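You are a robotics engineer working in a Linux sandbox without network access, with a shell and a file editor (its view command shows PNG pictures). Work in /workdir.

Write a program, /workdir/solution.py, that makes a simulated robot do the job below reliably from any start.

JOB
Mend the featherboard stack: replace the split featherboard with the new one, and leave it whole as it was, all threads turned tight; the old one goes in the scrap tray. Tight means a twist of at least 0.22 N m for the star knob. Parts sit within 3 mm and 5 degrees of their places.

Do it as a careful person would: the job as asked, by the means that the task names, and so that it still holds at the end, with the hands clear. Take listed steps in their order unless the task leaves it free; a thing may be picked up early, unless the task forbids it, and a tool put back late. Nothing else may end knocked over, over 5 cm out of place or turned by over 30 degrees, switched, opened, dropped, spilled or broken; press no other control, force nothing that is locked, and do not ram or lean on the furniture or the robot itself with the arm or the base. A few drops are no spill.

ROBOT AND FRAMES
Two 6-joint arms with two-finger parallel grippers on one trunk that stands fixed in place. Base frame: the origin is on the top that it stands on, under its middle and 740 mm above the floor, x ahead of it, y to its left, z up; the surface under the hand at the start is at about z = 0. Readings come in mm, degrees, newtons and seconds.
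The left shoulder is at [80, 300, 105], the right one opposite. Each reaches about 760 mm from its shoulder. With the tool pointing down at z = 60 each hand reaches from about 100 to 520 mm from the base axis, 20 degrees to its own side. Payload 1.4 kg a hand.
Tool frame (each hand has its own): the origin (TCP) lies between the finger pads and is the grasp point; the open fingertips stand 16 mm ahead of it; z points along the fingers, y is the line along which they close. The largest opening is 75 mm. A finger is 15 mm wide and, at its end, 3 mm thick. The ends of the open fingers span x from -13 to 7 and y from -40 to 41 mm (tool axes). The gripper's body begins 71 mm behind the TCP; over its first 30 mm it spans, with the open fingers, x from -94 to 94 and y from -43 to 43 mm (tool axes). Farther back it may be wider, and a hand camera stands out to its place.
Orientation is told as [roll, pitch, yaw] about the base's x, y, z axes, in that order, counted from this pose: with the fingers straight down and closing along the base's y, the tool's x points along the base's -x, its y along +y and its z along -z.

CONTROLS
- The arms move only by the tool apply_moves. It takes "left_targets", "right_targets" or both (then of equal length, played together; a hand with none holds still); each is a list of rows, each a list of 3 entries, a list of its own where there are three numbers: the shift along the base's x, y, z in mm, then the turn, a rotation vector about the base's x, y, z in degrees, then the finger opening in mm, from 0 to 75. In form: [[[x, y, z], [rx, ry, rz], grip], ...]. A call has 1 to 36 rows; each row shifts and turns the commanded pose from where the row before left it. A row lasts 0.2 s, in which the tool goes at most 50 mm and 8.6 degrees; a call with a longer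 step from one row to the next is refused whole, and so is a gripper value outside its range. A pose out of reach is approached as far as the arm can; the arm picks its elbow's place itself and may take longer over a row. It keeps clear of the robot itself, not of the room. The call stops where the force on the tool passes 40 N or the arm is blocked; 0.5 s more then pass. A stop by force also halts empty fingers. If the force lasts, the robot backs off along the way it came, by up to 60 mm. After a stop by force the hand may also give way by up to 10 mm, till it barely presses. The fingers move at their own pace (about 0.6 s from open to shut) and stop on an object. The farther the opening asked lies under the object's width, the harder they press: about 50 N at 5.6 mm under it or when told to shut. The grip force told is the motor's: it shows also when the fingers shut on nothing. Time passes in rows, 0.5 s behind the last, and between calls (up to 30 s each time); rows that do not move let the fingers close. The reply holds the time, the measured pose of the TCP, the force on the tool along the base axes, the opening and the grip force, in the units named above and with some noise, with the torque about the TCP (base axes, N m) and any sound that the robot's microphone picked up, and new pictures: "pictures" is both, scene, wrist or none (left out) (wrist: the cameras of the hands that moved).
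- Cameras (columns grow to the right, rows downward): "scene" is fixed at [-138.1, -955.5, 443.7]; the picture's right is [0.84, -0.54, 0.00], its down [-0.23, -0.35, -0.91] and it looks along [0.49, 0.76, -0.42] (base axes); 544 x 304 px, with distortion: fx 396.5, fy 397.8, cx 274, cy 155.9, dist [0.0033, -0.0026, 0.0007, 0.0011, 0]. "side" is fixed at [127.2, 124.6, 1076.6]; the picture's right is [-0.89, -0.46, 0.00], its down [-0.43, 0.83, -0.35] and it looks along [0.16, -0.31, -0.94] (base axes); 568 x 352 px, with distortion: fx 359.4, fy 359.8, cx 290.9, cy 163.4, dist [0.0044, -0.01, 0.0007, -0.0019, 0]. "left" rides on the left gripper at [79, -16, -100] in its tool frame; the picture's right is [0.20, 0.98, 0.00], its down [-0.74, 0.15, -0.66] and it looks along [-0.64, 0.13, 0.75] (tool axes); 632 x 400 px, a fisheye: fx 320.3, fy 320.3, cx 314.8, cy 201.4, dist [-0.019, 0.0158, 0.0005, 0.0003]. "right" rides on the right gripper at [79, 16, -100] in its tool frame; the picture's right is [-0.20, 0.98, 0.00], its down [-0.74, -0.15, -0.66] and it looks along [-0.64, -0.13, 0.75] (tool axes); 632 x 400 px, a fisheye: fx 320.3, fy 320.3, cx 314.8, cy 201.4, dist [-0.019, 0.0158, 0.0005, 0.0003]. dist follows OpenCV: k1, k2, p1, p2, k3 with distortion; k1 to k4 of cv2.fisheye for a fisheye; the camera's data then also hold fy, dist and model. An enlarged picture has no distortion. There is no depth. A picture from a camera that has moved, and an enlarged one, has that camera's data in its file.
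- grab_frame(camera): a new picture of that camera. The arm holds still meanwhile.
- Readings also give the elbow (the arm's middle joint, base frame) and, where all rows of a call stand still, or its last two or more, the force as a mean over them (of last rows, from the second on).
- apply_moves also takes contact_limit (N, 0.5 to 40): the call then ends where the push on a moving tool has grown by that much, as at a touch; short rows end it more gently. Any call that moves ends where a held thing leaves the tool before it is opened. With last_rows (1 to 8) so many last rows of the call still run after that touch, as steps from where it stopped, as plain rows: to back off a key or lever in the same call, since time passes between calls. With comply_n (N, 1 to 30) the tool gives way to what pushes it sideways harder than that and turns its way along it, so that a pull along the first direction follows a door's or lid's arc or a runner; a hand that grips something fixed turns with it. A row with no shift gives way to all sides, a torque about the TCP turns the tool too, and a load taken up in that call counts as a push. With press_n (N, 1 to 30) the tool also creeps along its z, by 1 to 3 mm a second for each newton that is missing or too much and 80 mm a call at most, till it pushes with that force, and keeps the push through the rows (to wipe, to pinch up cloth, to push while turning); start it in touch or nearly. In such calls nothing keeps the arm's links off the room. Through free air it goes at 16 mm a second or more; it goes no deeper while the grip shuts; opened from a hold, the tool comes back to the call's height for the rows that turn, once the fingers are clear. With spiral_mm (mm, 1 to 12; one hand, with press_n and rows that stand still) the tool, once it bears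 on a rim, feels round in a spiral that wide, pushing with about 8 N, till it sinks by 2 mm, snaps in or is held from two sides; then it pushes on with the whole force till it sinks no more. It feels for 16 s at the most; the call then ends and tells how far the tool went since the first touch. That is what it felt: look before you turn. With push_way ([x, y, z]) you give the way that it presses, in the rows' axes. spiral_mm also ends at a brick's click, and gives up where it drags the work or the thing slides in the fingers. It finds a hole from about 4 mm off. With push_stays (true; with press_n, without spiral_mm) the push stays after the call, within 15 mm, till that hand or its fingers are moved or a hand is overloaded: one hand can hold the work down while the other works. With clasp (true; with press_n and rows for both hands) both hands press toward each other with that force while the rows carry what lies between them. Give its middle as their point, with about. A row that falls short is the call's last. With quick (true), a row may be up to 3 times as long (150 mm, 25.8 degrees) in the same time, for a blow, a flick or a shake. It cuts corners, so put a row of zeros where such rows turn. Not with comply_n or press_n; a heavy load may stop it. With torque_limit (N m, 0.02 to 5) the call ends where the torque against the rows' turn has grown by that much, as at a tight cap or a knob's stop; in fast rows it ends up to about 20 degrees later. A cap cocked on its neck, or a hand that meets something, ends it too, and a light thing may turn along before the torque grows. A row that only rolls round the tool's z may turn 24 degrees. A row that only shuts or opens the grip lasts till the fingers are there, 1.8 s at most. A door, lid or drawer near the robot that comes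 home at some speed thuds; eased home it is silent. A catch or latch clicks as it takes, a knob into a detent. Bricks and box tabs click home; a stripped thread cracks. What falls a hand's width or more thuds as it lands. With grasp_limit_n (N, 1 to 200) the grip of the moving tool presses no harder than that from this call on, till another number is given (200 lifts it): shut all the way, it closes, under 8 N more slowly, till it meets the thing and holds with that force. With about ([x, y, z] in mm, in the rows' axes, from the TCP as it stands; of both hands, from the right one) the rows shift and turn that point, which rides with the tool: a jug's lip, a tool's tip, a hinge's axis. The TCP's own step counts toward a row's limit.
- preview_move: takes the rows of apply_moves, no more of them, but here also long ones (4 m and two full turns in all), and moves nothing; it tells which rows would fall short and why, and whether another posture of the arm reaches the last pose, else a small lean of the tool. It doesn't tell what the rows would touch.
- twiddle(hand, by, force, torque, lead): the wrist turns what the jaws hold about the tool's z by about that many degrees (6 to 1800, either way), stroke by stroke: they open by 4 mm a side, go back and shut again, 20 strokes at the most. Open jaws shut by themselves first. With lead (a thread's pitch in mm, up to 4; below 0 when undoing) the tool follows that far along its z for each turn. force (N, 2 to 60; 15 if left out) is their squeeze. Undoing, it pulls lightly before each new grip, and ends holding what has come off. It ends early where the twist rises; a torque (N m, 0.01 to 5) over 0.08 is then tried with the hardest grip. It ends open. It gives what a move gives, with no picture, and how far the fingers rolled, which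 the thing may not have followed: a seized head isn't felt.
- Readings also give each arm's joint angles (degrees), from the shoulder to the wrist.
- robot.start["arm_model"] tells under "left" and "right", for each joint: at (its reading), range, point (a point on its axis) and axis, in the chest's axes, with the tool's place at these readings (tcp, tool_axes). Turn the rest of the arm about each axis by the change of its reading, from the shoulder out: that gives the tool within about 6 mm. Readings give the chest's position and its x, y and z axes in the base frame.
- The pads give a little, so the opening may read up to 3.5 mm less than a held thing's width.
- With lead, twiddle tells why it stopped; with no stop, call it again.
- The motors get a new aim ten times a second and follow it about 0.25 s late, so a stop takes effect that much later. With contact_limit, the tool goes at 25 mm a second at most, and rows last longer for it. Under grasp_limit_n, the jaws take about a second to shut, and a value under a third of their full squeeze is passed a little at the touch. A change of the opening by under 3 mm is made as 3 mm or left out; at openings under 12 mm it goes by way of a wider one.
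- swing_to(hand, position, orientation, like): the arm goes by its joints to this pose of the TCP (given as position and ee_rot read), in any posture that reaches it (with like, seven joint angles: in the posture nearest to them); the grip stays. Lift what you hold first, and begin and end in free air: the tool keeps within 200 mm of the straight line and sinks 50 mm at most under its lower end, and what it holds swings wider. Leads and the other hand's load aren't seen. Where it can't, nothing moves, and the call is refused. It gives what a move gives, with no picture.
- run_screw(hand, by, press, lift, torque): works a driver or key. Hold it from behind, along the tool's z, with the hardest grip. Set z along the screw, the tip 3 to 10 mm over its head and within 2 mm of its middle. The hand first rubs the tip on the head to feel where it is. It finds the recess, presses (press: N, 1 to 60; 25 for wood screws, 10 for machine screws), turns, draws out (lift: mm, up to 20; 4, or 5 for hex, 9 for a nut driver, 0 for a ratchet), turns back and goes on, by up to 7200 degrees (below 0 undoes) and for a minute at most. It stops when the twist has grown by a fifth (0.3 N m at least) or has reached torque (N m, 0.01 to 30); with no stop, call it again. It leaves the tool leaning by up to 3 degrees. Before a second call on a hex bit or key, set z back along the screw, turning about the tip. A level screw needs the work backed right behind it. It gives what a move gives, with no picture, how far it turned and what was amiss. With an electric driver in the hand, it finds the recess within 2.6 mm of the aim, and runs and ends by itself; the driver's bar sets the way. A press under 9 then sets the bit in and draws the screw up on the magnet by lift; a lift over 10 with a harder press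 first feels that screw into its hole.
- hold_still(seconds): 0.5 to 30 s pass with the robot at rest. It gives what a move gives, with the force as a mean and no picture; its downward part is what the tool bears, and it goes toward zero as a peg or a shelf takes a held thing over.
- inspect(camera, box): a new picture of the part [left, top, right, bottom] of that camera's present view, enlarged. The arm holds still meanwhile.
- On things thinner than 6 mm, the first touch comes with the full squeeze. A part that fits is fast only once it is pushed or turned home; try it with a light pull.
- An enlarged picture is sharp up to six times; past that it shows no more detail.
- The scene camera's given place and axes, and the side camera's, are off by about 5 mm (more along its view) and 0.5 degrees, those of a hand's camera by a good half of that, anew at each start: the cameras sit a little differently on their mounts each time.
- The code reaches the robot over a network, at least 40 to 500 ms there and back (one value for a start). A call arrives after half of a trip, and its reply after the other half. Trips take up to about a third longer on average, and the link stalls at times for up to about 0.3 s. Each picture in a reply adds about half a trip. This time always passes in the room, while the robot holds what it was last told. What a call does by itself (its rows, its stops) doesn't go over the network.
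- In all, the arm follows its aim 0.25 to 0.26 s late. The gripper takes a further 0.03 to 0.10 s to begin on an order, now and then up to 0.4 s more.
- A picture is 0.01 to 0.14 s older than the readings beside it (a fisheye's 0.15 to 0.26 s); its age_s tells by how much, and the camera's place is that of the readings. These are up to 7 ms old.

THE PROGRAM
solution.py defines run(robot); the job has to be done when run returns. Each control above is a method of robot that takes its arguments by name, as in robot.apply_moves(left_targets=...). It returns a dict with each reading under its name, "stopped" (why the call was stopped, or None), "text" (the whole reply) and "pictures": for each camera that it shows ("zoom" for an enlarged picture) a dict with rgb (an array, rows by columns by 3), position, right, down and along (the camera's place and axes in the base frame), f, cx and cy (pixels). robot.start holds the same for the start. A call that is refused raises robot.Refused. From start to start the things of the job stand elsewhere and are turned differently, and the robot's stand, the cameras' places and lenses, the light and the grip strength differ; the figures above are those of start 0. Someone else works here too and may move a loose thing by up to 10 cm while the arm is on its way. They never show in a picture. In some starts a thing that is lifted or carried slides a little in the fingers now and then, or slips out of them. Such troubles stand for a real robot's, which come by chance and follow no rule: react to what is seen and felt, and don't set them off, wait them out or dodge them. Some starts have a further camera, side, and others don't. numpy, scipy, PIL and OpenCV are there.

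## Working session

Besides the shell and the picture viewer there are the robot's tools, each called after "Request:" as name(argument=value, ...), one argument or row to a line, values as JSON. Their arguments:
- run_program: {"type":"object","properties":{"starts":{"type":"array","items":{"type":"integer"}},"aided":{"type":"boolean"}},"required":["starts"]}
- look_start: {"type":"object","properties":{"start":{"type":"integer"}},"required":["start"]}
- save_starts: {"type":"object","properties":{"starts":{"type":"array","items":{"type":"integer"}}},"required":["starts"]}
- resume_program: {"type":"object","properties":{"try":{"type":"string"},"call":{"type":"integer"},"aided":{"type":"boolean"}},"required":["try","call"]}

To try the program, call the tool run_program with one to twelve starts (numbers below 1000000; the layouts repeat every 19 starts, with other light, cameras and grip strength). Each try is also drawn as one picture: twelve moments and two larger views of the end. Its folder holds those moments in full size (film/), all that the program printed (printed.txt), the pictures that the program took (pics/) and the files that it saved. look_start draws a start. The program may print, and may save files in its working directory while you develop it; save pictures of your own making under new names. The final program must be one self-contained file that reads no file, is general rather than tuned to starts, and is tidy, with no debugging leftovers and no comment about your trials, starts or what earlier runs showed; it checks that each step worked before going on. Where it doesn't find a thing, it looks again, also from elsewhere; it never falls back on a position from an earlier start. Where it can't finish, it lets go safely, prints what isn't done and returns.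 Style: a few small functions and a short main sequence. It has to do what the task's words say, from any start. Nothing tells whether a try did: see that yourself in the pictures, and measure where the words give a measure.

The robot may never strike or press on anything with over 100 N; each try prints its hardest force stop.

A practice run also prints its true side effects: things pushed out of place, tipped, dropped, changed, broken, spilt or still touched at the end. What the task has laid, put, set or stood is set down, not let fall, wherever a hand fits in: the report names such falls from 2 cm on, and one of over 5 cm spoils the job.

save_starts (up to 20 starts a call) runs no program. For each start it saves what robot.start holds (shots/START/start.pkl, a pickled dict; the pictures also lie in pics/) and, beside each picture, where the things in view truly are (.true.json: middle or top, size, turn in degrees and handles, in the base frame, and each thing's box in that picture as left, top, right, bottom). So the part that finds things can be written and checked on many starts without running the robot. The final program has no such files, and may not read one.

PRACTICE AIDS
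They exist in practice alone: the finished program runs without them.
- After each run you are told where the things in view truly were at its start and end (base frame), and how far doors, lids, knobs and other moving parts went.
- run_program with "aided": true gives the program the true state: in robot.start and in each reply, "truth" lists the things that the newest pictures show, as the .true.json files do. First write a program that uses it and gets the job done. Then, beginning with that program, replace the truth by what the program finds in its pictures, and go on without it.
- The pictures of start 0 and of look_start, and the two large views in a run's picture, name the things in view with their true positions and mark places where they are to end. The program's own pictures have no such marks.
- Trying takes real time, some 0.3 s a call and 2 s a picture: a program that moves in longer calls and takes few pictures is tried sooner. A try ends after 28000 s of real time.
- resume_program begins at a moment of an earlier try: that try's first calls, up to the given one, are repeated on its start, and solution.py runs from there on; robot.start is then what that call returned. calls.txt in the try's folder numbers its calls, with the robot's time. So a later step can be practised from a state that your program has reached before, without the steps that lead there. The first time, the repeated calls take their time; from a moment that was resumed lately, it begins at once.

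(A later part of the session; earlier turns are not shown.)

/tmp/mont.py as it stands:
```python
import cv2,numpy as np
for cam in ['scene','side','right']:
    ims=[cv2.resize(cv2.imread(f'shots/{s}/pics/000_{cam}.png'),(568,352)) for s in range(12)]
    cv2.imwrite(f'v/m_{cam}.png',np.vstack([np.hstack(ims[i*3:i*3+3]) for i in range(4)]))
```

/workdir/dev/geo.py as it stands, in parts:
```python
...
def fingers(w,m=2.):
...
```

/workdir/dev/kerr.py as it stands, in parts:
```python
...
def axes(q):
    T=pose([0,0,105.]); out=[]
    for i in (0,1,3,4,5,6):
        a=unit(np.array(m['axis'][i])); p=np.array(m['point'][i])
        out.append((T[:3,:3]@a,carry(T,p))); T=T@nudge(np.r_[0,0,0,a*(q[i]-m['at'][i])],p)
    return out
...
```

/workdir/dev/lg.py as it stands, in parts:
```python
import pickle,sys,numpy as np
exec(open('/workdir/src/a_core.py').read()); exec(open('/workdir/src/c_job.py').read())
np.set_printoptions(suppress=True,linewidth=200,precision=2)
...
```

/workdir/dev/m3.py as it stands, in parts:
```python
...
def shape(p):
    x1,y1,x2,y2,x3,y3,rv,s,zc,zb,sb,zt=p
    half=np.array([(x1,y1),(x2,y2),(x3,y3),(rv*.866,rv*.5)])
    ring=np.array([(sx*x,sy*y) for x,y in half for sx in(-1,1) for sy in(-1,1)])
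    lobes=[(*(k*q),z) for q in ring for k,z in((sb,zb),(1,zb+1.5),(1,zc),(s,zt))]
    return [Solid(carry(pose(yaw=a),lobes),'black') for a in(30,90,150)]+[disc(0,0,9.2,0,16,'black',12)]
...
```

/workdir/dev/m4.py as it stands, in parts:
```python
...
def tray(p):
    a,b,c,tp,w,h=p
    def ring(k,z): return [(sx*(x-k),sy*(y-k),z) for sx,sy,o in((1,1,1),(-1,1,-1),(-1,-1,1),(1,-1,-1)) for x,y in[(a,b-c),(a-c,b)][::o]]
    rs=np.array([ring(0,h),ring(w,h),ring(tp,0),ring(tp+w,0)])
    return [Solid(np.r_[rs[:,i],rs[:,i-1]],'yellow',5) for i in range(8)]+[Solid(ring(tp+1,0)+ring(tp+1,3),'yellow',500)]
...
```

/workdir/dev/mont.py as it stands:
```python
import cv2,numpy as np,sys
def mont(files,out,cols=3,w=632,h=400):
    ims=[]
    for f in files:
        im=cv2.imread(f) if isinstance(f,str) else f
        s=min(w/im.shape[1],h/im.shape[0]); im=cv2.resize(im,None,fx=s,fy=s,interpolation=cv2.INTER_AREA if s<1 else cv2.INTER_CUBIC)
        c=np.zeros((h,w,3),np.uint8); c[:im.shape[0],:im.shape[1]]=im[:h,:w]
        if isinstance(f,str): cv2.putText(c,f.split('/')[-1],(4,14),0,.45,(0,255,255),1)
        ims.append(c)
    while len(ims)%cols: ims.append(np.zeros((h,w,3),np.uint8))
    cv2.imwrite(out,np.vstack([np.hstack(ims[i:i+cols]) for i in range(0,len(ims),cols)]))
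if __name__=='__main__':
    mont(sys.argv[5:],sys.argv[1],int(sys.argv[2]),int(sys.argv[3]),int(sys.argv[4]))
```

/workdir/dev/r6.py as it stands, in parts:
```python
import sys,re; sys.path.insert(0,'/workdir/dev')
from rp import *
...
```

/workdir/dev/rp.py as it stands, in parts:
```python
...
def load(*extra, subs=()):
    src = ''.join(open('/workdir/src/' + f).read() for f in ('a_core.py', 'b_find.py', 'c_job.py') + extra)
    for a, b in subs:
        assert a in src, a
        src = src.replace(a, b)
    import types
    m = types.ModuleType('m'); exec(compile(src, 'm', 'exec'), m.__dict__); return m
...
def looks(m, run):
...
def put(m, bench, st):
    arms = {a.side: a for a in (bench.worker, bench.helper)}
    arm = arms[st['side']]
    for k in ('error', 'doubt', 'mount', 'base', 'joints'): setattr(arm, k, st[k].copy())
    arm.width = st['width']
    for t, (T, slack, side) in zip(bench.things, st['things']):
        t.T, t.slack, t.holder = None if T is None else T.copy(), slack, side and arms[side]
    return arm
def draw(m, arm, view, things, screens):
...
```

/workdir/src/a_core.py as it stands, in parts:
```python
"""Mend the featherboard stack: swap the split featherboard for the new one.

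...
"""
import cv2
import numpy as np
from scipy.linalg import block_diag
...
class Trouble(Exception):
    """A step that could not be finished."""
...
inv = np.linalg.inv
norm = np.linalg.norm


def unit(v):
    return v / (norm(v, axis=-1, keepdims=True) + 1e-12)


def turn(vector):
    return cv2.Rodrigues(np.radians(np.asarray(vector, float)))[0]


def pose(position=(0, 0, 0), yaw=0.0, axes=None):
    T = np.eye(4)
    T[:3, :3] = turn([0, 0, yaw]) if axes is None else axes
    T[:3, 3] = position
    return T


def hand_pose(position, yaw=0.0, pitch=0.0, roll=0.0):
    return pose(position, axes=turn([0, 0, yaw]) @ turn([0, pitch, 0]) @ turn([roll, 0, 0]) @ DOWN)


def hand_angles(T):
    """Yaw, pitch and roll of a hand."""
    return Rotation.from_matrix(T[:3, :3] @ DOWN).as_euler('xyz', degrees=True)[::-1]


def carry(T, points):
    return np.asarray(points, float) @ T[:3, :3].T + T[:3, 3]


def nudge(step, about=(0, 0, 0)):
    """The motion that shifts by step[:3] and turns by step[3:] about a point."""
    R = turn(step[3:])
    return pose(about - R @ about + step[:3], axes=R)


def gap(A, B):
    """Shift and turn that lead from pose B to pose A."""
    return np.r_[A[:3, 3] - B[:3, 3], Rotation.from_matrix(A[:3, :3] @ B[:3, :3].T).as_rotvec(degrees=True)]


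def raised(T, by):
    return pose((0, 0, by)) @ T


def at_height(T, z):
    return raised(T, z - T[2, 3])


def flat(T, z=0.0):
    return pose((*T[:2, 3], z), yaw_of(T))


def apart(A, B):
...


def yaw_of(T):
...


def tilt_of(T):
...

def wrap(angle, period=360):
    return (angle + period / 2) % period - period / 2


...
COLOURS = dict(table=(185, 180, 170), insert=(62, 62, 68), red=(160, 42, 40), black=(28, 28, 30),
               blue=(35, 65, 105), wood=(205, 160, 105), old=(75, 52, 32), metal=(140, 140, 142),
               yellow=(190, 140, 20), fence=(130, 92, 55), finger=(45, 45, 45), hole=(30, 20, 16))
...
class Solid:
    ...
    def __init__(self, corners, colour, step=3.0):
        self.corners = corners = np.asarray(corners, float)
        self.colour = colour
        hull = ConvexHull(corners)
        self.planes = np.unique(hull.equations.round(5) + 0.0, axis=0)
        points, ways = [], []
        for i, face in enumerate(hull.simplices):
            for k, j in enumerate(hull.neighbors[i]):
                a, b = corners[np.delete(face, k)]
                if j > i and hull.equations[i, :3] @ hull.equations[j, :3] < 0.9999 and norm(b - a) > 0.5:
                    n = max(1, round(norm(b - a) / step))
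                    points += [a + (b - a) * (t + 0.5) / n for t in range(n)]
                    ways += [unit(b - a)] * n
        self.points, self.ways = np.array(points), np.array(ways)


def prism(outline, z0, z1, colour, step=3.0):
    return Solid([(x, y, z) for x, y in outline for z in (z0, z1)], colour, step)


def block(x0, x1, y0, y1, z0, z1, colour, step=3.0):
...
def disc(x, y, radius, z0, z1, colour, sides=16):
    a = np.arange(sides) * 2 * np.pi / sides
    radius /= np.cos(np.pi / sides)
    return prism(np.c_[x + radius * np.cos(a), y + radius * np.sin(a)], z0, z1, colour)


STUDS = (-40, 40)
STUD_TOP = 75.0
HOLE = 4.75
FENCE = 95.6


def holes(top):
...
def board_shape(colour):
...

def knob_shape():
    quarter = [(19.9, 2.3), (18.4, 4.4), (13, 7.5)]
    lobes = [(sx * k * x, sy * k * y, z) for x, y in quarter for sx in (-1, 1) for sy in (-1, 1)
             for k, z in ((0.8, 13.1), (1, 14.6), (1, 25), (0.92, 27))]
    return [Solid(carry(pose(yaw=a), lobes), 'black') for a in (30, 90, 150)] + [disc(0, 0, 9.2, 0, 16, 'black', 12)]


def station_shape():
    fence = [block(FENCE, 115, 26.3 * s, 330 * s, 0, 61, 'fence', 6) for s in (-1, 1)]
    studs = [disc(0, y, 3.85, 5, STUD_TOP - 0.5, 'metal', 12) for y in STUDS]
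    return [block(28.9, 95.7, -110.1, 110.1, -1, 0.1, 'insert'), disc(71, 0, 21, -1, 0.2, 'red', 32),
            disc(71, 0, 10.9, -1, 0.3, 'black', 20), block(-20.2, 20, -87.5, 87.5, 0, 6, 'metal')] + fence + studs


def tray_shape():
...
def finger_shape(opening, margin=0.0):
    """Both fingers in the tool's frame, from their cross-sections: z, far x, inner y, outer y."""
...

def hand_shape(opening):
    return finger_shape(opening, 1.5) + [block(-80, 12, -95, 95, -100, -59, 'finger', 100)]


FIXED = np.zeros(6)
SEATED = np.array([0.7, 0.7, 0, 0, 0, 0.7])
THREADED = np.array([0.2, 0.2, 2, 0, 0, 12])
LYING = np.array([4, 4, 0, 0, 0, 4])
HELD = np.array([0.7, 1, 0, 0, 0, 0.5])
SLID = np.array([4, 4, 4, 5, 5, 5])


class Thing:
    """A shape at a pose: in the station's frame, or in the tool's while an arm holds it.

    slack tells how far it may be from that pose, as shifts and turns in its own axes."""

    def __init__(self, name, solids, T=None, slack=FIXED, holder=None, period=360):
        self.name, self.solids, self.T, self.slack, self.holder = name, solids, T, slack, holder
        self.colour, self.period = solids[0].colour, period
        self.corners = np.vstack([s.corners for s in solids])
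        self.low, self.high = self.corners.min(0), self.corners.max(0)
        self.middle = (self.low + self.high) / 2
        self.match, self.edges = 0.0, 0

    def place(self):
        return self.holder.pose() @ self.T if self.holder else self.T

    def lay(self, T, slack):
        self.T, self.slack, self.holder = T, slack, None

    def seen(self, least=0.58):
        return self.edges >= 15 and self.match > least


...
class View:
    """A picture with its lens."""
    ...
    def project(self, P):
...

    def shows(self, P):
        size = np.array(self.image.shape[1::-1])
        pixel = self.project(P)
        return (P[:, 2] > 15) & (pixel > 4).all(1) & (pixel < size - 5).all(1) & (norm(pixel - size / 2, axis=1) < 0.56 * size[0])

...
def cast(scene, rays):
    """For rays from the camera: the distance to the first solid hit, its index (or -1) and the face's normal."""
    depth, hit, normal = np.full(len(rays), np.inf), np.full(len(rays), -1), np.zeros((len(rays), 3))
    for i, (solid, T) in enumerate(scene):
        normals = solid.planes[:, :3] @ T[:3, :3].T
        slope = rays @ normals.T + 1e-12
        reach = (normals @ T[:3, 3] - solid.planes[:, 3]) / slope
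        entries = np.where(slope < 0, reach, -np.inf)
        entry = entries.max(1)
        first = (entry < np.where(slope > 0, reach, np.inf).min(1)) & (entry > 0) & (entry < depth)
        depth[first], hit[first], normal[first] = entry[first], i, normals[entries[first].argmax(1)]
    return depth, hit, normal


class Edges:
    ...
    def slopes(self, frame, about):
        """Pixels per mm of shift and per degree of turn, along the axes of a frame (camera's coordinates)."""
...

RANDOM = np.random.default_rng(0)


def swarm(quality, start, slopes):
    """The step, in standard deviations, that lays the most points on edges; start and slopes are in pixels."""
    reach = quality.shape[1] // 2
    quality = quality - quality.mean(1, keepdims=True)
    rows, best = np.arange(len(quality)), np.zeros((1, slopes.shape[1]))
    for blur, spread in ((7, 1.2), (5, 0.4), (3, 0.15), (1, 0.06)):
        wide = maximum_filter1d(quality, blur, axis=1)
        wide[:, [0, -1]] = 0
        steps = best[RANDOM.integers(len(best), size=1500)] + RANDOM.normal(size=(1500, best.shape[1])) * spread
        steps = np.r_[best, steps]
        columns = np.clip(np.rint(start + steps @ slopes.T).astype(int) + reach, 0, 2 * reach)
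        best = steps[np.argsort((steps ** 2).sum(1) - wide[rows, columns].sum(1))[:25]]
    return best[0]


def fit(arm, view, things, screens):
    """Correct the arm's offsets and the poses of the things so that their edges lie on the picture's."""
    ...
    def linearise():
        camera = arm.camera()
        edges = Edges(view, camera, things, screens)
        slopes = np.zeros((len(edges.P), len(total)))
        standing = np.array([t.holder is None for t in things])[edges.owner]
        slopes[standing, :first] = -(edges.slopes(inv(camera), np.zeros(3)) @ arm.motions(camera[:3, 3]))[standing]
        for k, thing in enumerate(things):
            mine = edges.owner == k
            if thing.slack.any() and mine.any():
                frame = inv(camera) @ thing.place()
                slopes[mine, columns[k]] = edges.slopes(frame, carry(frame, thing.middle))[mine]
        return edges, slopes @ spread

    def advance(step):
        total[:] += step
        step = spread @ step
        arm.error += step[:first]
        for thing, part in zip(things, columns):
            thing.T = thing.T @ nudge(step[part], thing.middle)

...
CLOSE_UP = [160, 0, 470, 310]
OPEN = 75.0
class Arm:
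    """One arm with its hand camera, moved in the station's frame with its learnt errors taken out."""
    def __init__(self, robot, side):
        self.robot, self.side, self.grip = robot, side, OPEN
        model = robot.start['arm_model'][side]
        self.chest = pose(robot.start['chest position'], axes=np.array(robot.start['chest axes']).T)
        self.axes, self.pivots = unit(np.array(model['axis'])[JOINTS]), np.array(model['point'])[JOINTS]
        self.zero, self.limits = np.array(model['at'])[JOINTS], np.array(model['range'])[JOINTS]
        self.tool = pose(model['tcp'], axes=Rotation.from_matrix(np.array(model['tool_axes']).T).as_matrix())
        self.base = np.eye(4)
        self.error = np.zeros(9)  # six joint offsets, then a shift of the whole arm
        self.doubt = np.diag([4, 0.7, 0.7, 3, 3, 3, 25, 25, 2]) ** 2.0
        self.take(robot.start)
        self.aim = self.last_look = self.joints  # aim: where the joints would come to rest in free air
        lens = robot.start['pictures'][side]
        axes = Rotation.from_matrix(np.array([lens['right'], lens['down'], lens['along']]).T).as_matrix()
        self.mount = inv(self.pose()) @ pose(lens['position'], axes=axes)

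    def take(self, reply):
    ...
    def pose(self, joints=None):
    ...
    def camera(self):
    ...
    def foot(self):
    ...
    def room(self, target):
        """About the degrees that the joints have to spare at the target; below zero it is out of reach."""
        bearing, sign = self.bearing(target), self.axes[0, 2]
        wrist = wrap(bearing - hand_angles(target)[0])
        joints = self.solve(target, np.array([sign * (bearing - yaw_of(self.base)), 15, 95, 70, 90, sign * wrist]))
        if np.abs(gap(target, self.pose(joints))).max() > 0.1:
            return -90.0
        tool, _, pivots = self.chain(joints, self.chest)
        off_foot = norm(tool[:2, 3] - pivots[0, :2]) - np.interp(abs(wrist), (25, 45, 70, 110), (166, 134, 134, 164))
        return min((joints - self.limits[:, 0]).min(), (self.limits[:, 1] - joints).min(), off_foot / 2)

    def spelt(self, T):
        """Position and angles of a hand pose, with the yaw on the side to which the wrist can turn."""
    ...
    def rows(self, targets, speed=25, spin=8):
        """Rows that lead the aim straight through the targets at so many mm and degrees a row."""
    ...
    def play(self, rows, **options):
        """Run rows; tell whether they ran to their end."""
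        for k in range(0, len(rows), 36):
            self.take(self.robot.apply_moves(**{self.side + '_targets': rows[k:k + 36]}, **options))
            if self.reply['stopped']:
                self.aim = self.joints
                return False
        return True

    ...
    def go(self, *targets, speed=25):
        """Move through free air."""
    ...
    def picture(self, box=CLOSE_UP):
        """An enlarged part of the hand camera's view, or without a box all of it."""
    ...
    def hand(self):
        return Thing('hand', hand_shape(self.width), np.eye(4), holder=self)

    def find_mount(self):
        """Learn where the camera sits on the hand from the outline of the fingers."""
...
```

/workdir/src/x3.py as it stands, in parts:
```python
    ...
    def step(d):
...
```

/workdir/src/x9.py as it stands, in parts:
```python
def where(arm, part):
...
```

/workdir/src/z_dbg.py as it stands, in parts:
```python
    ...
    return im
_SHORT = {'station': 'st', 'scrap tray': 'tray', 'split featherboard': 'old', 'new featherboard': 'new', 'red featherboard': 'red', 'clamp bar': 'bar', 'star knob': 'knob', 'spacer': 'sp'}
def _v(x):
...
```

```bash
cd /workdir && python3 - <<'E'
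import re
p='src/a_core.py'; s=open(p).read()
def sub(a,b):
    global s
    assert s.count(a)==1,(s.count(a),a)
    s=s.replace(a,b)
sub("import cv2\nimport numpy","from collections import namedtuple\nfrom functools import lru_cache\n\nimport cv2\nimport numpy")
sub("norm = np.linalg.norm\n","norm = np.linalg.norm\nRANDOM = np.random.default_rng(0)\n")
sub("RANDOM = np.random.default_rng(0)\n\n\ndef swarm","def swarm")
sub('''def flat(T, z=0.0):
    return pose((*T[:2, 3], z), yaw_of(T))
''','''def backed(T, by):
    return T @ pose((0, 0, -by))
''')
sub('''def wrap(angle, period=360):
    return (angle + period / 2) % period - period / 2
''','''def wrap(angle):
    return (angle + 180) % 360 - 180


def circle(radius, count):
    angles = np.arange(count) * 2 * np.pi / count
    return radius * np.c_[np.cos(angles), np.sin(angles), 0 * angles]
''')
sub('''        self.colour = colour
        hull = ConvexHull(corners)''','''        self.colour, self.centre = colour, corners.mean(0)
        self.radius = norm(corners - self.centre, axis=1).max()
        hull = ConvexHull(corners)''')
sub('''def prism(outline''','''def skin(corners, count):
    """Points spread evenly over the convex hull of the corners, and its normals there."""
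    hull = ConvexHull(corners)
    triangles = corners[hull.simplices]
    area = norm(np.cross(triangles[:, 1] - triangles[:, 0], triangles[:, 2] - triangles[:, 0]), axis=1).cumsum()
    k = np.searchsorted(area, (np.arange(count) + 0.5) / count * area[-1])
    return np.einsum('ni,nij->nj', RANDOM.dirichlet((1, 1, 1), count), triangles[k]), hull.equations[k, :3]


def prism(outline''')
sub('''    a = np.arange(sides) * 2 * np.pi / sides
    radius /= np.cos(np.pi / sides)
    return prism(np.c_[x + radius * np.cos(a), y + radius * np.sin(a)], z0, z1, colour)
''','''    return prism(circle(radius / np.cos(np.pi / sides), sides)[:, :2] + (x, y), z0, z1, colour)
''')
sub('''STUD_TOP = 75.0
''','''STUD_TOP = 75.0
SHOULDER = 55.0  # the height at which the studs' threads meet their thicker shanks
''')
sub('''FENCE = 95.6
''','''FENCE = 95.6
TIP = 18.5  # how far ahead of the tool's origin the fingers touch
''')
sub('''def knob_shape():''','''def strip_shape(width, length, height, colour):
    return [block(-width / 2, width / 2, -length / 2, length / 2, 0, height, colour)] + holes(height)


def knob_shape():''')
sub('''    studs = [disc(0, y, 3.85, 5, STUD_TOP - 0.5, 'metal', 12) for y in STUDS]
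''','''    studs = [disc(0, y, 3.85, 5, STUD_TOP - 0.5, 'metal', 12) for y in STUDS]
''')
sub('''def hand_shape(opening):
    return finger_shape(opening, 1.5) + [block(-80, 12, -95, 95, -100, -59, 'finger', 100)]
''','''RAIL = block(-80, 12, -95, 95, -100, -59, 'finger', 10)


@lru_cache
def hand_points(opening):
    """Points all over the hand, in the tool's frame."""
    solids = finger_shape(opening) + [RAIL, block(-94, 100, -45, 45, -130, -73, 'finger', 10)]
    return np.vstack([points for s in solids for points in (s.corners, s.points, skin(s.corners, 200)[0])]) + (0, 0, TIP - 16)
''')
sub('''LYING = np.array([4, 4, 0, 0, 0, 4])
HELD = np.array([0.7, 1, 0, 0, 0, 0.5])
SLID = np.array([4, 4, 4, 5, 5, 5])
''','''LYING = np.array([4, 4, 0, 0, 0, 4])
HELD = np.array([1, 0.7, 0, 0, 0, 0.5])
ASKEW = np.array([4, 4, 4, 5, 5, 5])
''')
i=s.index('class Thing:'); j=s.index('    def place(self):')
s=s[:i]+'''class Thing:
    """A shape at a pose: in the station's frame, or in the tool's while an arm holds it.

    slack tells how far it may be from that pose, as shifts and turns in that frame's axes.
    rests are the poses in which it can lie on a table; twins are the turns after which it looks the same."""

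    def __init__(self, name, solids, T=None, slack=FIXED, holder=None, ups=((0, 0, 1),), twins=((0, 0, 0),)):
        self.name, self.solids, self.T, self.slack, self.holder = name, solids, T, slack, holder
        self.colour = solids[0].colour
        self.corners = np.vstack([s.corners for s in solids])
        self.points = np.vstack([s.points for s in solids])
        self.low, self.high = self.corners.min(0), self.corners.max(0)
        self.middle = (self.low + self.high) / 2
        self.rests = [self.resting(unit(np.array(up, float))) for up in ups]
        self.twins = [nudge(np.r_[0, 0, 0, twin], self.middle) for twin in twins]
        self.match, self.edges = 0.0, 0

    def resting(self, up):
        axis = unit(np.cross(up, (0, 0, 1))) if up[:2].any() else np.array([1, 0, 0])
        return pose((0, 0, -(self.corners @ up).min()), axes=turn(axis * np.degrees(np.arccos(up[2]))))

'''+s[j:]
sub('''    def lay(self, T, slack):''','''    def centre(self):
        return carry(self.place(), self.middle)

    def bottom(self):
        return carry(self.place(), self.corners)[:, 2].min()

    def lay(self, T, slack):''')
sub('''    def shows(self, P):''','''    def rays(self, pixels):
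        """The directions that these pixels of a fisheye picture look in."""
        off = (pixels - self.centre) / self.f
        angle = norm(off, axis=1) + 1e-9
        return np.c_[off * (np.sin(angle) / angle)[:, None], np.cos(angle)]

    def shows(self, P):''')
sub('''    for i, (solid, T) in enumerate(scene):
        normals = solid.planes[:, :3] @ T[:3, :3].T
        slope = rays @ normals.T + 1e-12
''','''    for i, (solid, T) in enumerate(scene):
        centre, normals = carry(T, solid.centre), solid.planes[:, :3] @ T[:3, :3].T
        near = np.flatnonzero((rays @ centre) ** 2 > centre @ centre - solid.radius ** 2)
        slope = rays[near] @ normals.T + 1e-12
''')
sub('''(entry > 0) & (entry < depth)
        depth[first], hit[first], normal[first] = entry[first], i, normals[entries[first].argmax(1)]''',
'''(entry > 0) & (entry < depth[near])
        depth[near[first]], hit[near[first]], normal[near[first]] = entry[first], i, normals[entries[first].argmax(1)]''')
sub('''                frame = inv(camera) @ thing.place()
                slopes[mine, columns[k]] = edges.slopes(frame, carry(frame, thing.middle))[mine]''',
'''                frame = inv(arm.mount if thing.holder else camera)
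                slopes[mine, columns[k]] = edges.slopes(frame, carry(inv(camera), thing.centre()))[mine]''')
sub("thing.T = thing.T @ nudge(step[part], thing.middle)","thing.T = nudge(step[part], carry(thing.T, thing.middle)) @ thing.T")
sub("off_foot = norm(tool[:2, 3] - pivots[0, :2])","off_foot = norm(backed(tool, 80)[:2, 3] - pivots[0, :2])")
sub('''            self.take(self.robot.apply_moves(**{self.side + '_targets': rows[k:k + 36]}, **options))
            if self.reply['stopped']:''','''            try:
                self.take(self.robot.apply_moves(**{self.side + '_targets': rows[k:k + 36]}, **options))
            except self.robot.Refused as refusal:
                self.reply = dict(self.reply, stopped=str(refusal))
            if self.reply['stopped']:''')
sub("return Thing('hand', hand_shape(self.width), np.eye(4), holder=self)","return Thing('hand', finger_shape(self.width, 1.5) + [RAIL], np.eye(4), holder=self)")
open(p,'w').write(s)
E
grep -n "def hand_shape\|flat(\|wrap(.*,.*period" src/a_core.py
```

```text
(no output)
```

```bash
cd /workdir && cat > src/b_find.py <<'E'


# ---------------------------------------------------------------- the things of the job

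Grasp = namedtuple('Grasp', 'T width opening cost')
UPRIGHT = np.array([0, 0, 1.0])


class Part(Thing):
    """A thing that is handled: its seat on the stack, and the ways in which the jaws can take it.

    The jaws close along one of its axes in closings.  The usual grasp comes from straight above and ends with
    the fingertips so far over its underside.  It is stood upright by way of its first few rests, the stages."""

    def __init__(self, name, solids, seat, tips, closings, stages, heart=None, slack=SEATED, **looks):
        super().__init__(name, solids, pose(seat), slack, **looks)
        self.seat = self.home = pose(seat)
        self.stages, self.heart = self.rests[:stages], self.middle if heart is None else np.array(heart)
        self.closings = [side * np.array(closing, float) for closing in closings for side in (1, -1)]
        self.usual = [grasp for closing in self.closings if closing[2] == 0
                      for grasp in self.grasps(closing, -UPRIGHT, self.heart * (1, 1, 0) + tips * UPRIGHT, 0)]
        self.width = self.usual[0].width

    def grasps(self, closing, approach, tips, cost):
        T = pose(tips - TIP * approach, axes=np.c_[np.cross(closing, approach), closing, approach])
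        width = round(np.ptp(self.corners @ closing))
        return [Grasp(T, width, min(width + 18, OPEN), cost), Grasp(T, width, width + 9, cost + 8)]

    def all_grasps(self):
        """Grasps from all round each closing axis, at several depths and places along the part."""
        for closing in self.closings:
            first, depths = (-UPRIGHT, (8, 5, 2, -1)) if closing[2] == 0 else (np.array([1, 0, 0]), (0, -10, -18))
            for approach in [turn(angle * closing) @ first for angle in range(0, 360, 15)]:
                for along, depth in product((0, -18, 18, -35, 35) if self.high[1] > 50 else (0,), depths):
                    tips = self.heart + (0, along, 0) + depth * approach
                    pads = tips - 3 * approach
                    if ((self.low < pads) & (pads < self.high)).all() and ((tips - self.corners) @ approach).max() < 68:
                        yield from self.grasps(closing, approach, tips, abs(along) / 3 + 3 * min(max(5 - depth, 0), 8))


def board(name, colour, height):
    return Part(name, board_shape(colour), (0, 0, height), 2.3, [(1, 0, 0), (0, 0, 1)], 3,
                ups=[(0, 0, 1), (0, -1, 0), (0, 0, -1), (0, 1, 0), (1, 0, 0), (-1, 0, 0)])


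def strip(name, size, colour, height, tips):
    return Part(name, strip_shape(*size, colour), (0, 0, height), tips, [(1, 0, 0)], 1,
                ups=[(0, 0, 1), (1, 0, 0), (0, 1, 0)], twins=[(0, 0, 0), *180 * np.eye(3)])


def star_knob(y):
    return Part('star knob', knob_shape(), (0, y, 60), 6.5, circle(1, 12)[:6], 3, (0, 0, 20), THREADED,
                ups=[turn((0, tilt, 0)) @ UPRIGHT for tilt in (0, 105, 180, 57, 90)],
                twins=[(0, 0, yaw) for yaw in range(0, 360, 60)])


class Bench:
    """Both arms and all that is known to stand on the table."""

    def __init__(self, robot):
        self.worker, self.helper = Arm(robot, 'right'), Arm(robot, 'left')
        self.station = Thing('station', station_shape(), np.eye(4))
        self.tray = Thing('scrap tray', tray_shape())
        self.split = board('split featherboard', 'old', 6)
        self.new = board('new featherboard', 'wood', 6)
        self.spacer = strip('spacer', (36, 116, 18), 'blue', 20, 3)
        self.red = board('red featherboard', 'red', 38)
        self.bar = strip('clamp bar', (24, 112, 8), 'metal', 52, 1.5)
        self.knobs = [star_knob(y) for y in STUDS]
        self.new.T = None
        self.parts = [self.split, self.new, self.spacer, self.red, self.bar, *self.knobs]
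        self.things = [self.station, self.tray, *self.parts]

    def standing(self, but=None):
        return [thing for thing in self.things if thing.T is not None and thing.holder is None and thing is not but]

    def held(self, arm):
        return [thing for thing in self.things if thing.holder is arm]

    def screens(self, arm, thing):
        """All that may hide the thing from the arm's camera."""
        return [other for other in self.standing() + self.held(arm) if other is not thing] + [arm.hand()]

    def look(self, arm, box=CLOSE_UP):
        """Take a picture and correct the arm and the things that it shows."""
        view = arm.picture(box)
        things = self.standing() + self.held(arm)
        before = [thing.T for thing in things]
        fit(arm, view, things, [arm.hand()])
        for thing, T in zip(things, before):
            if not thing.seen():
                thing.T = T
        return view


# ---------------------------------------------------------------- ways and places

def bodies(things):
    return [carry(thing.T, solid.corners) for thing in things for solid in thing.solids]


class Relief:
    """The heights of convex bodies over the table, with their outlines widened by a margin."""

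    CORNER, SIZE = np.array([-400, -700]), np.array([700, 1600])

    def __init__(self, bodies, margin=0):
        self.heights = np.zeros(self.SIZE[::-1], np.float32)
        for corners in sorted(bodies, key=lambda corners: corners[:, 2].max()):
            outline, top = cv2.convexHull(self.cells(corners)), float(corners[:, 2].max())
            if top > 1:
                cv2.fillConvexPoly(self.heights, outline, top)
                cv2.polylines(self.heights, [outline], True, top, max(2 * margin, 1))

    def cells(self, points):
        return np.clip(np.rint(points[..., :2] - self.CORNER), 0, self.SIZE - 1).astype(np.int32)

    def above(self, points):
        """How high each point lies over what is under it."""
        cells = self.cells(points)
        return points[..., 2] - self.heights[cells[..., 1], cells[..., 0]]


def aloft(bench, arm, way):
    """For each of these hand poses, the least height at which the hand and its load pass over all other things."""
    ground = Relief(bodies(bench.standing()), 20)
    points = np.vstack([hand_points(round(max(arm.width, arm.grip)))] + [carry(t.T, t.points) for t in bench.held(arm)])
    return [T[2, 3] + 11 - min(ground.above(carry(T, points)).min(), carry(T, points)[:, 2].min() - 32) for T in way]


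def travel(bench, arm, target):
    """Bring the hand to the target, on a way as low as the things in between allow."""
    a, b = arm.spelt(arm.pose(arm.aim)), arm.spelt(target)
    count = int(max(norm((b - a)[:2]) / 24, np.abs(b - a)[3:].sum() / 7.5)) + 1
    way = [hand_pose(c[:3], *c[3:]) for c in np.linspace(a, b, count + 1)]
    heights = np.maximum(maximum_filter1d(aloft(bench, arm, way), 3), min(a[2], b[2]))
    arm.go(*[at_height(T, z) for T, z in zip(way, heights)], target)


def reach(arm, H):
    """The arm's room for a hand at H and on the way there."""
    return min(arm.room(T) for T in (H, backed(H, 42), raised(H, 45)))


def lean(H):
    """The angle between the fingers and straight down."""
    return 180 - tilt_of(H)


def suits(rest, G, opening, least=1.0):
    """Tell whether a hand that holds a part at G keeps off the table when the part is at this rest."""
    return lean(rest @ G) < 62 and carry(rest @ G, hand_points(opening))[:, 2].min() > least


def best_grasp(bench, arm, part, grasps):
    """Of these grasps the one that is most upright, easiest on the joints and clearest of other things; or None."""
    grounds = [Relief(bodies(bench.standing(part)), margin) for margin in (1, 3, 5, 8)]
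    best, least = None, np.inf
    for cost, grasp in sorted(((g.cost + lean(part.T @ g.T) / 2, g) for g in grasps), key=lambda entry: entry[0]):
        H = part.T @ grasp.T
        if cost < least and lean(H) < 62:
            hand = carry(H, hand_points(grasp.opening))
            tight = sum(ground.above(hand).min() < 0.5 for ground in grounds)
            room = reach(arm, H) if tight < len(grounds) and cost + 12 * tight < least else 0
            cost += 12 * tight + max(15 - room, 0)
            if room > 2 and cost < least:
                best, least = grasp, cost
    return best


def lane(part, T):
    """The stretch of table over which the part is carried between the stack and a pose."""
    return np.vstack([carry(pose(P[:3, 3] * (1, 1, 0), yaw_of(P)), part.corners) for P in (part.seat, T)])


def free_place(bench, arm, part, G, stage, near, lanes=()):
    """The nearest pose at which the arm can put down the part, held at G, for the working arm to go on with it."""
    rest, others = part.stages[stage], bodies(bench.standing(part))
    ground = Relief(others + [block(-45, 95, -110, 110, 0, 9, 'table').corners], 24)
    ways, close, fixed = Relief(lanes, 8), Relief(others, 6), Relief(bodies(t for t in (bench.tray, bench.new) if lanes))
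    onward = part.usual if stage == 0 else sorted(
        (g for g in part.all_grasps() if suits(part.stages[stage - 1], g.T, g.opening) and lean(rest @ g.T) < 62),
        key=lambda g: g.cost + lean(rest @ g.T) / 2)[:8]
    now = hand_angles(part.place() @ G)[0]
    turns = [(pose(yaw=yaw) @ rest, abs(wrap(yaw + hand_angles(rest @ G)[0] - now))) for yaw in range(0, 360, 45 if stage else 90)]
    spots = [(np.hypot(x - near[0, 3], y - near[1, 3]) + angle / 3, x, y, R)
             for x in range(-200, 61, 10) for y in range(-400, 401, 10) for R, angle in turns]
    for _, x, y, R in sorted(spots, key=lambda spot: spot[0]):
        T = pose((x, y, 0)) @ R
        points = carry(T, part.points)
        if (carry(inv(arm.base), T[:3, 3])[0] > 185 and max(norm(T[:2, 3] - a.foot()) for a in (arm, bench.worker)) < 400
                and min(ground.above(points).min(), ways.above(points).min()) > -1
                and fixed.above(np.linspace(points * (1, 1, 0), carry(pose(), part.points) * (1, 1, 0), 9)[:5]).min() > -1
                and close.above(carry(T @ G, hand_points(min(part.width + 18, OPEN)))).min() > -4
                and reach(arm, T @ G) > 6 and any(reach(bench.worker, T @ g.T) > 6 for g in onward)):
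            return T
    return None


def plan_parking(bench, parts):
    """Give each part a place on the table such that no part will be carried over another."""
    lanes = [lane(bench.split, bench.tray.T), lane(bench.new, bench.new.T)]
    for part in parts:
        grasp = max(part.usual, key=lambda g: bench.worker.room(part.seat @ g.T))
        home = free_place(bench, bench.worker, part, grasp.T, 0, part.seat, lanes)
        if home is not None:
            part.home = home
            lanes.append(lane(part, home))


def vantage(arm, bearing, radius, height=135):
    """A hand pose from which to look down; the bearing counts from straight ahead toward the other arm."""
    yaw = yaw_of(arm.base) + (bearing if arm.side == 'right' else -bearing)
    return hand_pose(carry(pose((*arm.foot(), height), yaw), (radius, 0, 0)), yaw)


def vantages(arm):
    return [vantage(arm, bearing, radius) for bearing in (10, -15, 35, -40, 55) for radius in (270, 170, 350)]


def viewpoints(bench, arm, points, height):
    """Two hand poses at a height, turned well apart, from which the camera sees the most of these points."""
    def worth(H):
        hand = Thing('hand', arm.hand().solids, H)
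        shown = visible(arm.lens, H @ arm.mount, points, bench.standing() + [hand]).mean()
        return shown - abs(arm.spelt(H)[3] - arm.spelt(arm.pose())[3]) / 1000

    middle = pose(points.mean(0))
    bearing, radius = arm.bearing(middle), norm(middle[:2, 3] - arm.foot())
    spots = [carry(pose((*arm.foot(), height), bearing), (r, 0, 0)) for r in np.unique(np.clip(radius, (145, 175), 400))]
    poses = [hand_pose(spot, bearing + yaw) for spot in spots for yaw in range(-105, 106, 35)]
    poses = sorted((H for H in poses if arm.room(H) > 2), key=worth, reverse=True)
    return poses[:1] + [H for H in poses if abs(wrap(yaw_of(H) - yaw_of(poses[0]))) > 60][:1]


# ---------------------------------------------------------------- finding things

def visible(view, camera, points, screens):
    P = carry(inv(camera), points)
    free = view.shows(P)
    scene = [(solid, inv(camera) @ thing.place()) for thing in screens for solid in thing.solids]
    free[free] = cast(scene, unit(P[free]))[0] > norm(P[free], axis=1) - 3
    return free


def tint(colours):
    """Colours on a scale on which light and shade count for little."""
    logs = np.log(np.asarray(colours, np.float32) + 15)
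    return logs - 0.7 * logs.mean(-1, keepdims=True)


class Clues:
    """How far each pixel of a fisheye picture looks like a thing (1), or like what is known to lie there (-1)."""

    def __init__(self, view, camera, thing, screens):
        self.view, self.camera, self.thing = view, camera, thing
        self.points, self.normals = skin(thing.corners, 120)
        image = cv2.resize(view.image, None, fx=0.5, fy=0.5, interpolation=cv2.INTER_AREA)
        rays = view.rays(np.indices(image.shape[:2])[::-1].reshape(2, -1).T * 2 + 0.5)
        scene = [(solid, inv(camera) @ other.place()) for other in screens for solid in other.solids]
        self.depth, hit, _ = cast(scene, rays)
        self.rays = rays @ camera[:3, :3].T
        floor = camera[:3, 3] + self.rays * (camera[2, 3] / np.maximum(-self.rays[:, 2:], 0.01))
        near = view.shows(100 * rays) & (norm(floor[:, :2] - camera[:2, 3], axis=1) < 330)
        bare = near & (hit < 0)

        colours = tint(image).reshape(-1, 3)
        colours += tint(COLOURS['table']) - np.median(colours[bare & (self.rays[:, 2] < -0.7)], axis=0)
        known = tint([COLOURS[solid.colour] for solid, _ in scene] + [COLOURS['table']])[hit]
        step = tint(COLOURS[thing.colour]) - known
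        size = norm(step, axis=1) + 1e-6
        share = ((colours - known) * step).sum(1) / size ** 2
        astray = norm(colours - known - share[:, None] * step, axis=1) / size
        fill = (np.clip(3 * (share - astray), 0, 2) - 1) * np.clip(size / 0.15, 0, 1) * np.where(astray > 0.7, 0.4, 1)
        if thing.colour == 'metal':
            fill[bare] = outlined(image, bare.reshape(image.shape[:2])).ravel()[bare]
        self.fill = cv2.GaussianBlur((fill * near).reshape(image.shape[:2]), (0, 0), 1.2)

    def score(self, R, t):
        """For poses given as rotations and shifts: about the share of the thing's outline that it is seen to fill."""
        R, t = self.camera[:3, :3].T @ R, (t - self.camera[:3, 3]) @ self.camera[:3, :3]
        P = self.points @ R.transpose(0, 2, 1) + t[:, None]
        distance = norm(P, axis=2)
        area = np.abs((self.normals @ R.transpose(0, 2, 1) * P).sum(2)) / distance
        pixels = np.rint(self.view.project(P.reshape(-1, 3)) / 2 - 0.25).astype(int)
        k = np.ravel_multi_index(pixels.T[::-1], self.fill.shape, mode='clip').reshape(distance.shape)
        return 2 * (self.fill.ravel()[k] * area * (distance < self.depth[k] + 6)).mean(1)

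    def climb(self, rest=None, ground=None):
        """Poses that fill the outline well, the best first: at a given rest, or tumbled anyhow onto the ground."""
        def dropped(R, t):
            if rest is None:
                t[:, 2] -= ground.above(feet @ R.transpose(0, 2, 1) + t[:, None]).min(1)
            return R, t

        feet, axes = np.r_[self.points, self.thing.corners[::3]], (0, 0, 1) if rest is not None else (1, 1, 1)
        seeds = np.flatnonzero(self.fill > 0.3)
        if len(seeds) < 20:
            return []
        count, kept, brood = (1500, 30, 12) if rest is not None else (5000, 80, 20)
        R = Rotation.from_quat(RANDOM.normal(size=(count, 4)) * (*axes, 1)).as_matrix()
        R = R if rest is None else R @ rest[:3, :3]
        offset = np.einsum('nij,nj->ni', R, RANDOM.choice(self.points, count))
        level = -(self.points @ R[:, 2].T).min(0) if rest is None else rest[2, 3]
        k = RANDOM.choice(seeds, count)
        distance = np.minimum((level + offset[:, 2] - self.camera[2, 3]) / self.rays[k, 2], self.depth[k] if rest is None else np.inf)
        R, t = dropped(R, self.camera[:3, 3] + self.rays[k] * distance[:, None] - offset)
        best = np.argsort(-self.score(R, t))[:kept]
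        for spread in np.geomspace(12, 1.5, 9):
            steps = RANDOM.normal(size=(kept * brood, 2, 3)) * [(1, 1, 0), axes] * spread * (np.arange(kept * brood) % brood > 0)[:, None, None]
            R, t = R[best].repeat(brood, 0), t[best].repeat(brood, 0)
            turned = Rotation.from_rotvec(1.3 * steps[:, 1], degrees=True).as_matrix() @ R
            R, t = dropped(turned, t + steps[:, 0] + (R - turned) @ self.thing.middle)
            score = self.score(R, t)
            best = score.reshape(kept, brood).argmax(1) + np.arange(kept) * brood
        return [(score[k], pose(t[k], axes=R[k])) for k in best[np.argsort(-score[best])] if score[k] > 0.12]


def outlined(image, bare):
    """1 where sharp edges on the bare table enclose something, else -1: bright metal has the table's colour."""
    light = np.log(image.mean(2) + 15)
    sharp = np.abs(light - cv2.GaussianBlur(light, (0, 0), 1.5)) * cv2.erode(bare.astype(np.uint8), np.ones((7, 7)))
    sharp = (sharp > max(6 * np.median(sharp[bare]), 0.02)).astype(np.uint8)
    return 2.0 * cv2.morphologyEx(sharp, cv2.MORPH_CLOSE, cv2.getStructuringElement(cv2.MORPH_ELLIPSE, (31, 31))) - 1


def twin_near(thing, T, near):
    """Of the poses in which the thing looks as it does at T, the one that is most upright and least turned from near."""
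    return max((T @ twin for twin in thing.twins), key=lambda T: 3 * T[2, 2] + (T[:3, :3] * near[:3, :3]).sum())


def distinct(thing, guesses, count):
    """The first few of these poses that differ from one another."""
    kept = []
    for score, T in guesses:
        if len(kept) < count and all(np.abs(gap(T @ twin, other)).max() > 20 for _, other in kept for twin in thing.twins):
            kept.append((score, T))
    return kept


def guesses(bench, arm, view, thing):
    """Poses at which the picture may show a loose thing, each with its slack; the likeliest first."""
    clues = Clues(view, arm.camera(), thing, bench.screens(arm, thing))
    found = [(*guess, LYING) for rest in thing.rests for guess in distinct(thing, clues.climb(rest), 2)]
    if thing in bench.parts:
        ground = Relief([corners for corners in bodies(bench.standing(thing)) if np.ptp(corners[:, 0]) > 10])
        found += [(*guess, ASKEW) for guess in distinct(thing, clues.climb(ground=ground), 5)]
    found = sorted((guess for guess in found if guess[1][0, 3] < FENCE), key=lambda guess: -guess[0])
    return [(T, slack) for score, T, slack in found if score > 0.5 * found[0][0]]


def identify(bench, arm, view, thing, tries):
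    """Fit the thing to the picture from each of these poses and slacks; keep the best fit if it is a sure one."""
    screens, error, doubt = bench.screens(arm, thing), arm.error, arm.doubt
    best, most = (0.0, 0, thing.T, thing.slack, error, doubt), 0
    for thing.T, thing.slack in tries:
        arm.error = error.copy()
        for _ in range(2):
            arm.doubt = doubt
            fit(arm, view, [thing], screens)
        whole = thing.holder or visible(view, arm.camera(), carry(thing.T, thing.corners), screens).mean() > 0.6
        merit = thing.match - 0.07 * (thing.slack is ASKEW)
        if whole and thing.seen(0.6) and thing.bottom() > -4 and merit > most:
            best, most = (thing.match, thing.edges, thing.T, thing.slack, arm.error, arm.doubt), merit
    thing.match, thing.edges, thing.T, thing.slack, arm.error, arm.doubt = best
    return thing.seen()


def search(bench, arm, thing, near):
    """Look for a thing from one place after another, first round a pose, and look closely at what may be it."""
    thing.lay(None, LYING)
    around = at_height(near, 15)[:3, 3] + circle(45, 12)
    for place in viewpoints(bench, arm, around, 135) + sorted(vantages(arm), key=lambda place: apart(place, near)):
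        travel(bench, arm, place)
        view = bench.look(arm, None)
        tries = guesses(bench, arm, view, thing)
        if identify(bench, arm, view, thing, tries):
            tries = [(thing.T, thing.slack)]
        for T, slack in tries[:1]:
            thing.T, corners = None, carry(T, thing.corners)
            for closer in viewpoints(bench, arm, corners, max(corners[:, 2].max() + 65, 100)):
                travel(bench, arm, closer)
                view = bench.look(arm, None)
                if identify(bench, arm, view, thing, [(T, slack)] + guesses(bench, arm, view, thing)):
                    thing.T = twin_near(thing, thing.T, near)
                    return True
    return False


def find(bench, thing, near):
    """Find a thing that lies loose, with the other arm if the working arm does not see it."""
    if search(bench, bench.worker, thing, near):
        return
    call_helper(bench)
    found = search(bench, bench.helper, thing, near)
    retire(bench, bench.helper)
    if not found:
        raise Trouble(f'the {thing.name} is nowhere to be seen')


def retire(bench, arm):
    travel(bench, arm, vantage(arm, -5, 200))


def wake(arm):
    """Raise the hand and learn how its camera sits, with the bare table behind the fingers."""
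    arm.go(at_height(arm.pose(), 132))
    for bearing in (0, 30, -30):
        arm.go(vantage(arm, bearing, 130, 128))
        if arm.find_mount():
            return
    raise Trouble(f'the {arm.side} camera does not show the fingers')


def call_helper(bench):
    retire(bench, bench.worker)
    if not bench.helper.base[:3, 3].any():
        bench.helper.base = bench.worker.base
        wake(bench.helper)


def lock_on(bench, arm):
    """Tie the arm to the station's frame, if its camera shows the stack from where it is."""
    view, read, doubt = arm.picture(None), arm.camera(), arm.doubt
    marks = [Thing(t.name, t.solids, t.T) for t in (bench.station, bench.split, bench.spacer, bench.red, bench.bar)]

    def matches():
        arm.error = np.zeros(9)
        for _ in range(3):
            arm.doubt = doubt
            fit(arm, view, marks, [arm.hand(), *bench.knobs])
        return sum(t.match * t.edges for t in marks) > 0.6 * max(sum(t.edges for t in marks), 400)

    clues = Clues(view, read, bench.red, [arm.hand()])
    clues.fill = np.maximum(clues.fill, -0.15)  # the bar and the knobs hide half of the red board
    for _, T in distinct(bench.red, clues.climb(bench.red.seat), 8):
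        arm.base = bench.red.seat @ inv(T)
        if matches():
            base = arm.camera() @ inv(read)
            arm.base = pose((*base[:2, 3], 0), yaw_of(base))
            if matches():
                arm.doubt = 4 * arm.doubt
                return True
    arm.base, arm.error, arm.doubt = np.eye(4), np.zeros(9), doubt
    return False


def survey(bench):
    """Find the stack, learn the arm's errors on it, and find the tray and the new featherboard."""
    arm = bench.worker
    wake(arm)
    for place in vantages(arm):
        arm.go(place)
        if lock_on(bench, arm):
            break
    else:
        raise Trouble('the stack is nowhere to be seen')
    for side in (-1, 1):
        travel(bench, arm, hand_pose((0, 45 * side, 125), 60 * side))
        bench.look(arm, None)
        bench.look(arm)
    find(bench, bench.tray, vantage(arm, -30, 350))
    find(bench, bench.new, vantage(arm, 45, 330))
E
python3 - <<'E'
p='/workdir/src/a_core.py'; s=open(p).read()
s=s.replace("from functools import lru_cache\n","from functools import lru_cache\nfrom itertools import product\n")
s=s.replace("""        lens = robot.start['pictures'][side]
""","""        lens = robot.start['pictures'][side]
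        self.lens = View(lens)
""")
open(p,'w').write(s)
E
cat > src/c_job.py <<'E'
E
cat > dev/f1.py <<'E'
"""finder on logged full-frame looks: f1.py run:look:partindex ..."""
import sys,time; sys.path.insert(0,'/workdir/dev')
from rp import *
from mont import mont
m=load()
np.set_printoptions(suppress=True,precision=1)
def six(T): return np.r_[T[:3,3],m.Rotation.from_matrix(T[:3,:3]).as_euler('xyz',degrees=True)]
ims=[]
want={}
for a in sys.argv[1:]:
    r,n,k=a.split(':'); want.setdefault(r,{}).setdefault(int(n),[]).append(int(k))
for run in want:
  for bench,e,view in looks(m,run):
    for k in want[run].get(e['n'],[]):
        arm=put(m,bench,e['post']); th=bench.things[k]; old=th.T; th.T=None; th.holder=None
        t=time.time(); cl=m.Clues(view,arm.camera(),th,bench.screens(arm,th)); t1=time.time()
        tries=m.guesses(bench,arm,view,th); t2=time.time()
        ok=m.identify(bench,arm,view,th,tries); t3=time.time()
        print(run,e['n'],th.name,len(tries),ok,f'{th.match:.2f}/{th.edges}',six(th.T) if ok else '', 'ASKEW' if th.slack is m.ASKEW else '', 'was',None if old is None else six(old),f'{t1-t:.1f} {t2-t1:.1f} {t3-t2:.1f}')
        im=draw(m,arm,view,[th],bench.screens(arm,th)) if ok else np.ascontiguousarray(view.image[...,::-1]).astype(np.uint8)
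        f=cv2.cvtColor(cv2.resize(np.uint8(127+127*cl.fill),im.shape[1::-1]),cv2.COLOR_GRAY2BGR)
        for T,sl in tries[:3]:
            px=view.project(m.carry(m.inv(arm.camera())@T,th.corners)); cv2.polylines(f,[cv2.convexHull(np.int32(px))],True,(0,0,255) if sl is m.ASKEW else (0,255,0),1)
        ims+=[im,f]
mont(ims,'v/a.png',4,395,250)
E
python3 dev/f1.py 021_start24:84:6 021_start24:83:6 021_start24:84:7 021_start24:84:1 021_start25:91:8 021_start25:88:6
```

```text
021_start24 83 clamp bar 9 False 0.00/0   was None 0.1 0.9 0.7
021_start24 84 clamp bar 6 True 0.83/172 [ -69.2  -43.7    0.     0.     0.  -180. ]  was None 0.1 0.8 0.5
021_start24 84 star knob 15 True 0.92/87 [-110.1  -31.6   -0.     0.    -0.    -0.1]  was [-110.2  -31.6    0.     0.     0.    -0.3] 0.1 1.0 1.4
021_start24 84 scrap tray 2 True 0.79/136 [  -4.3 -289.1    0.     0.     0.     0.5]  was [  -4.9 -289.2    0.     0.     0.     0.4] 0.1 0.2 0.2
021_start25 88 clamp bar 11 False 0.00/0   was None 0.1 0.8 0.8
021_start25 91 star knob 14 True 1.00/48 [-111.5   48.7   34.9 -179.5   -8.7   60.7] ASKEW was [-111.2   50.4    0.     0.     0.    -0.5] 0.1 0.9 1.1
```

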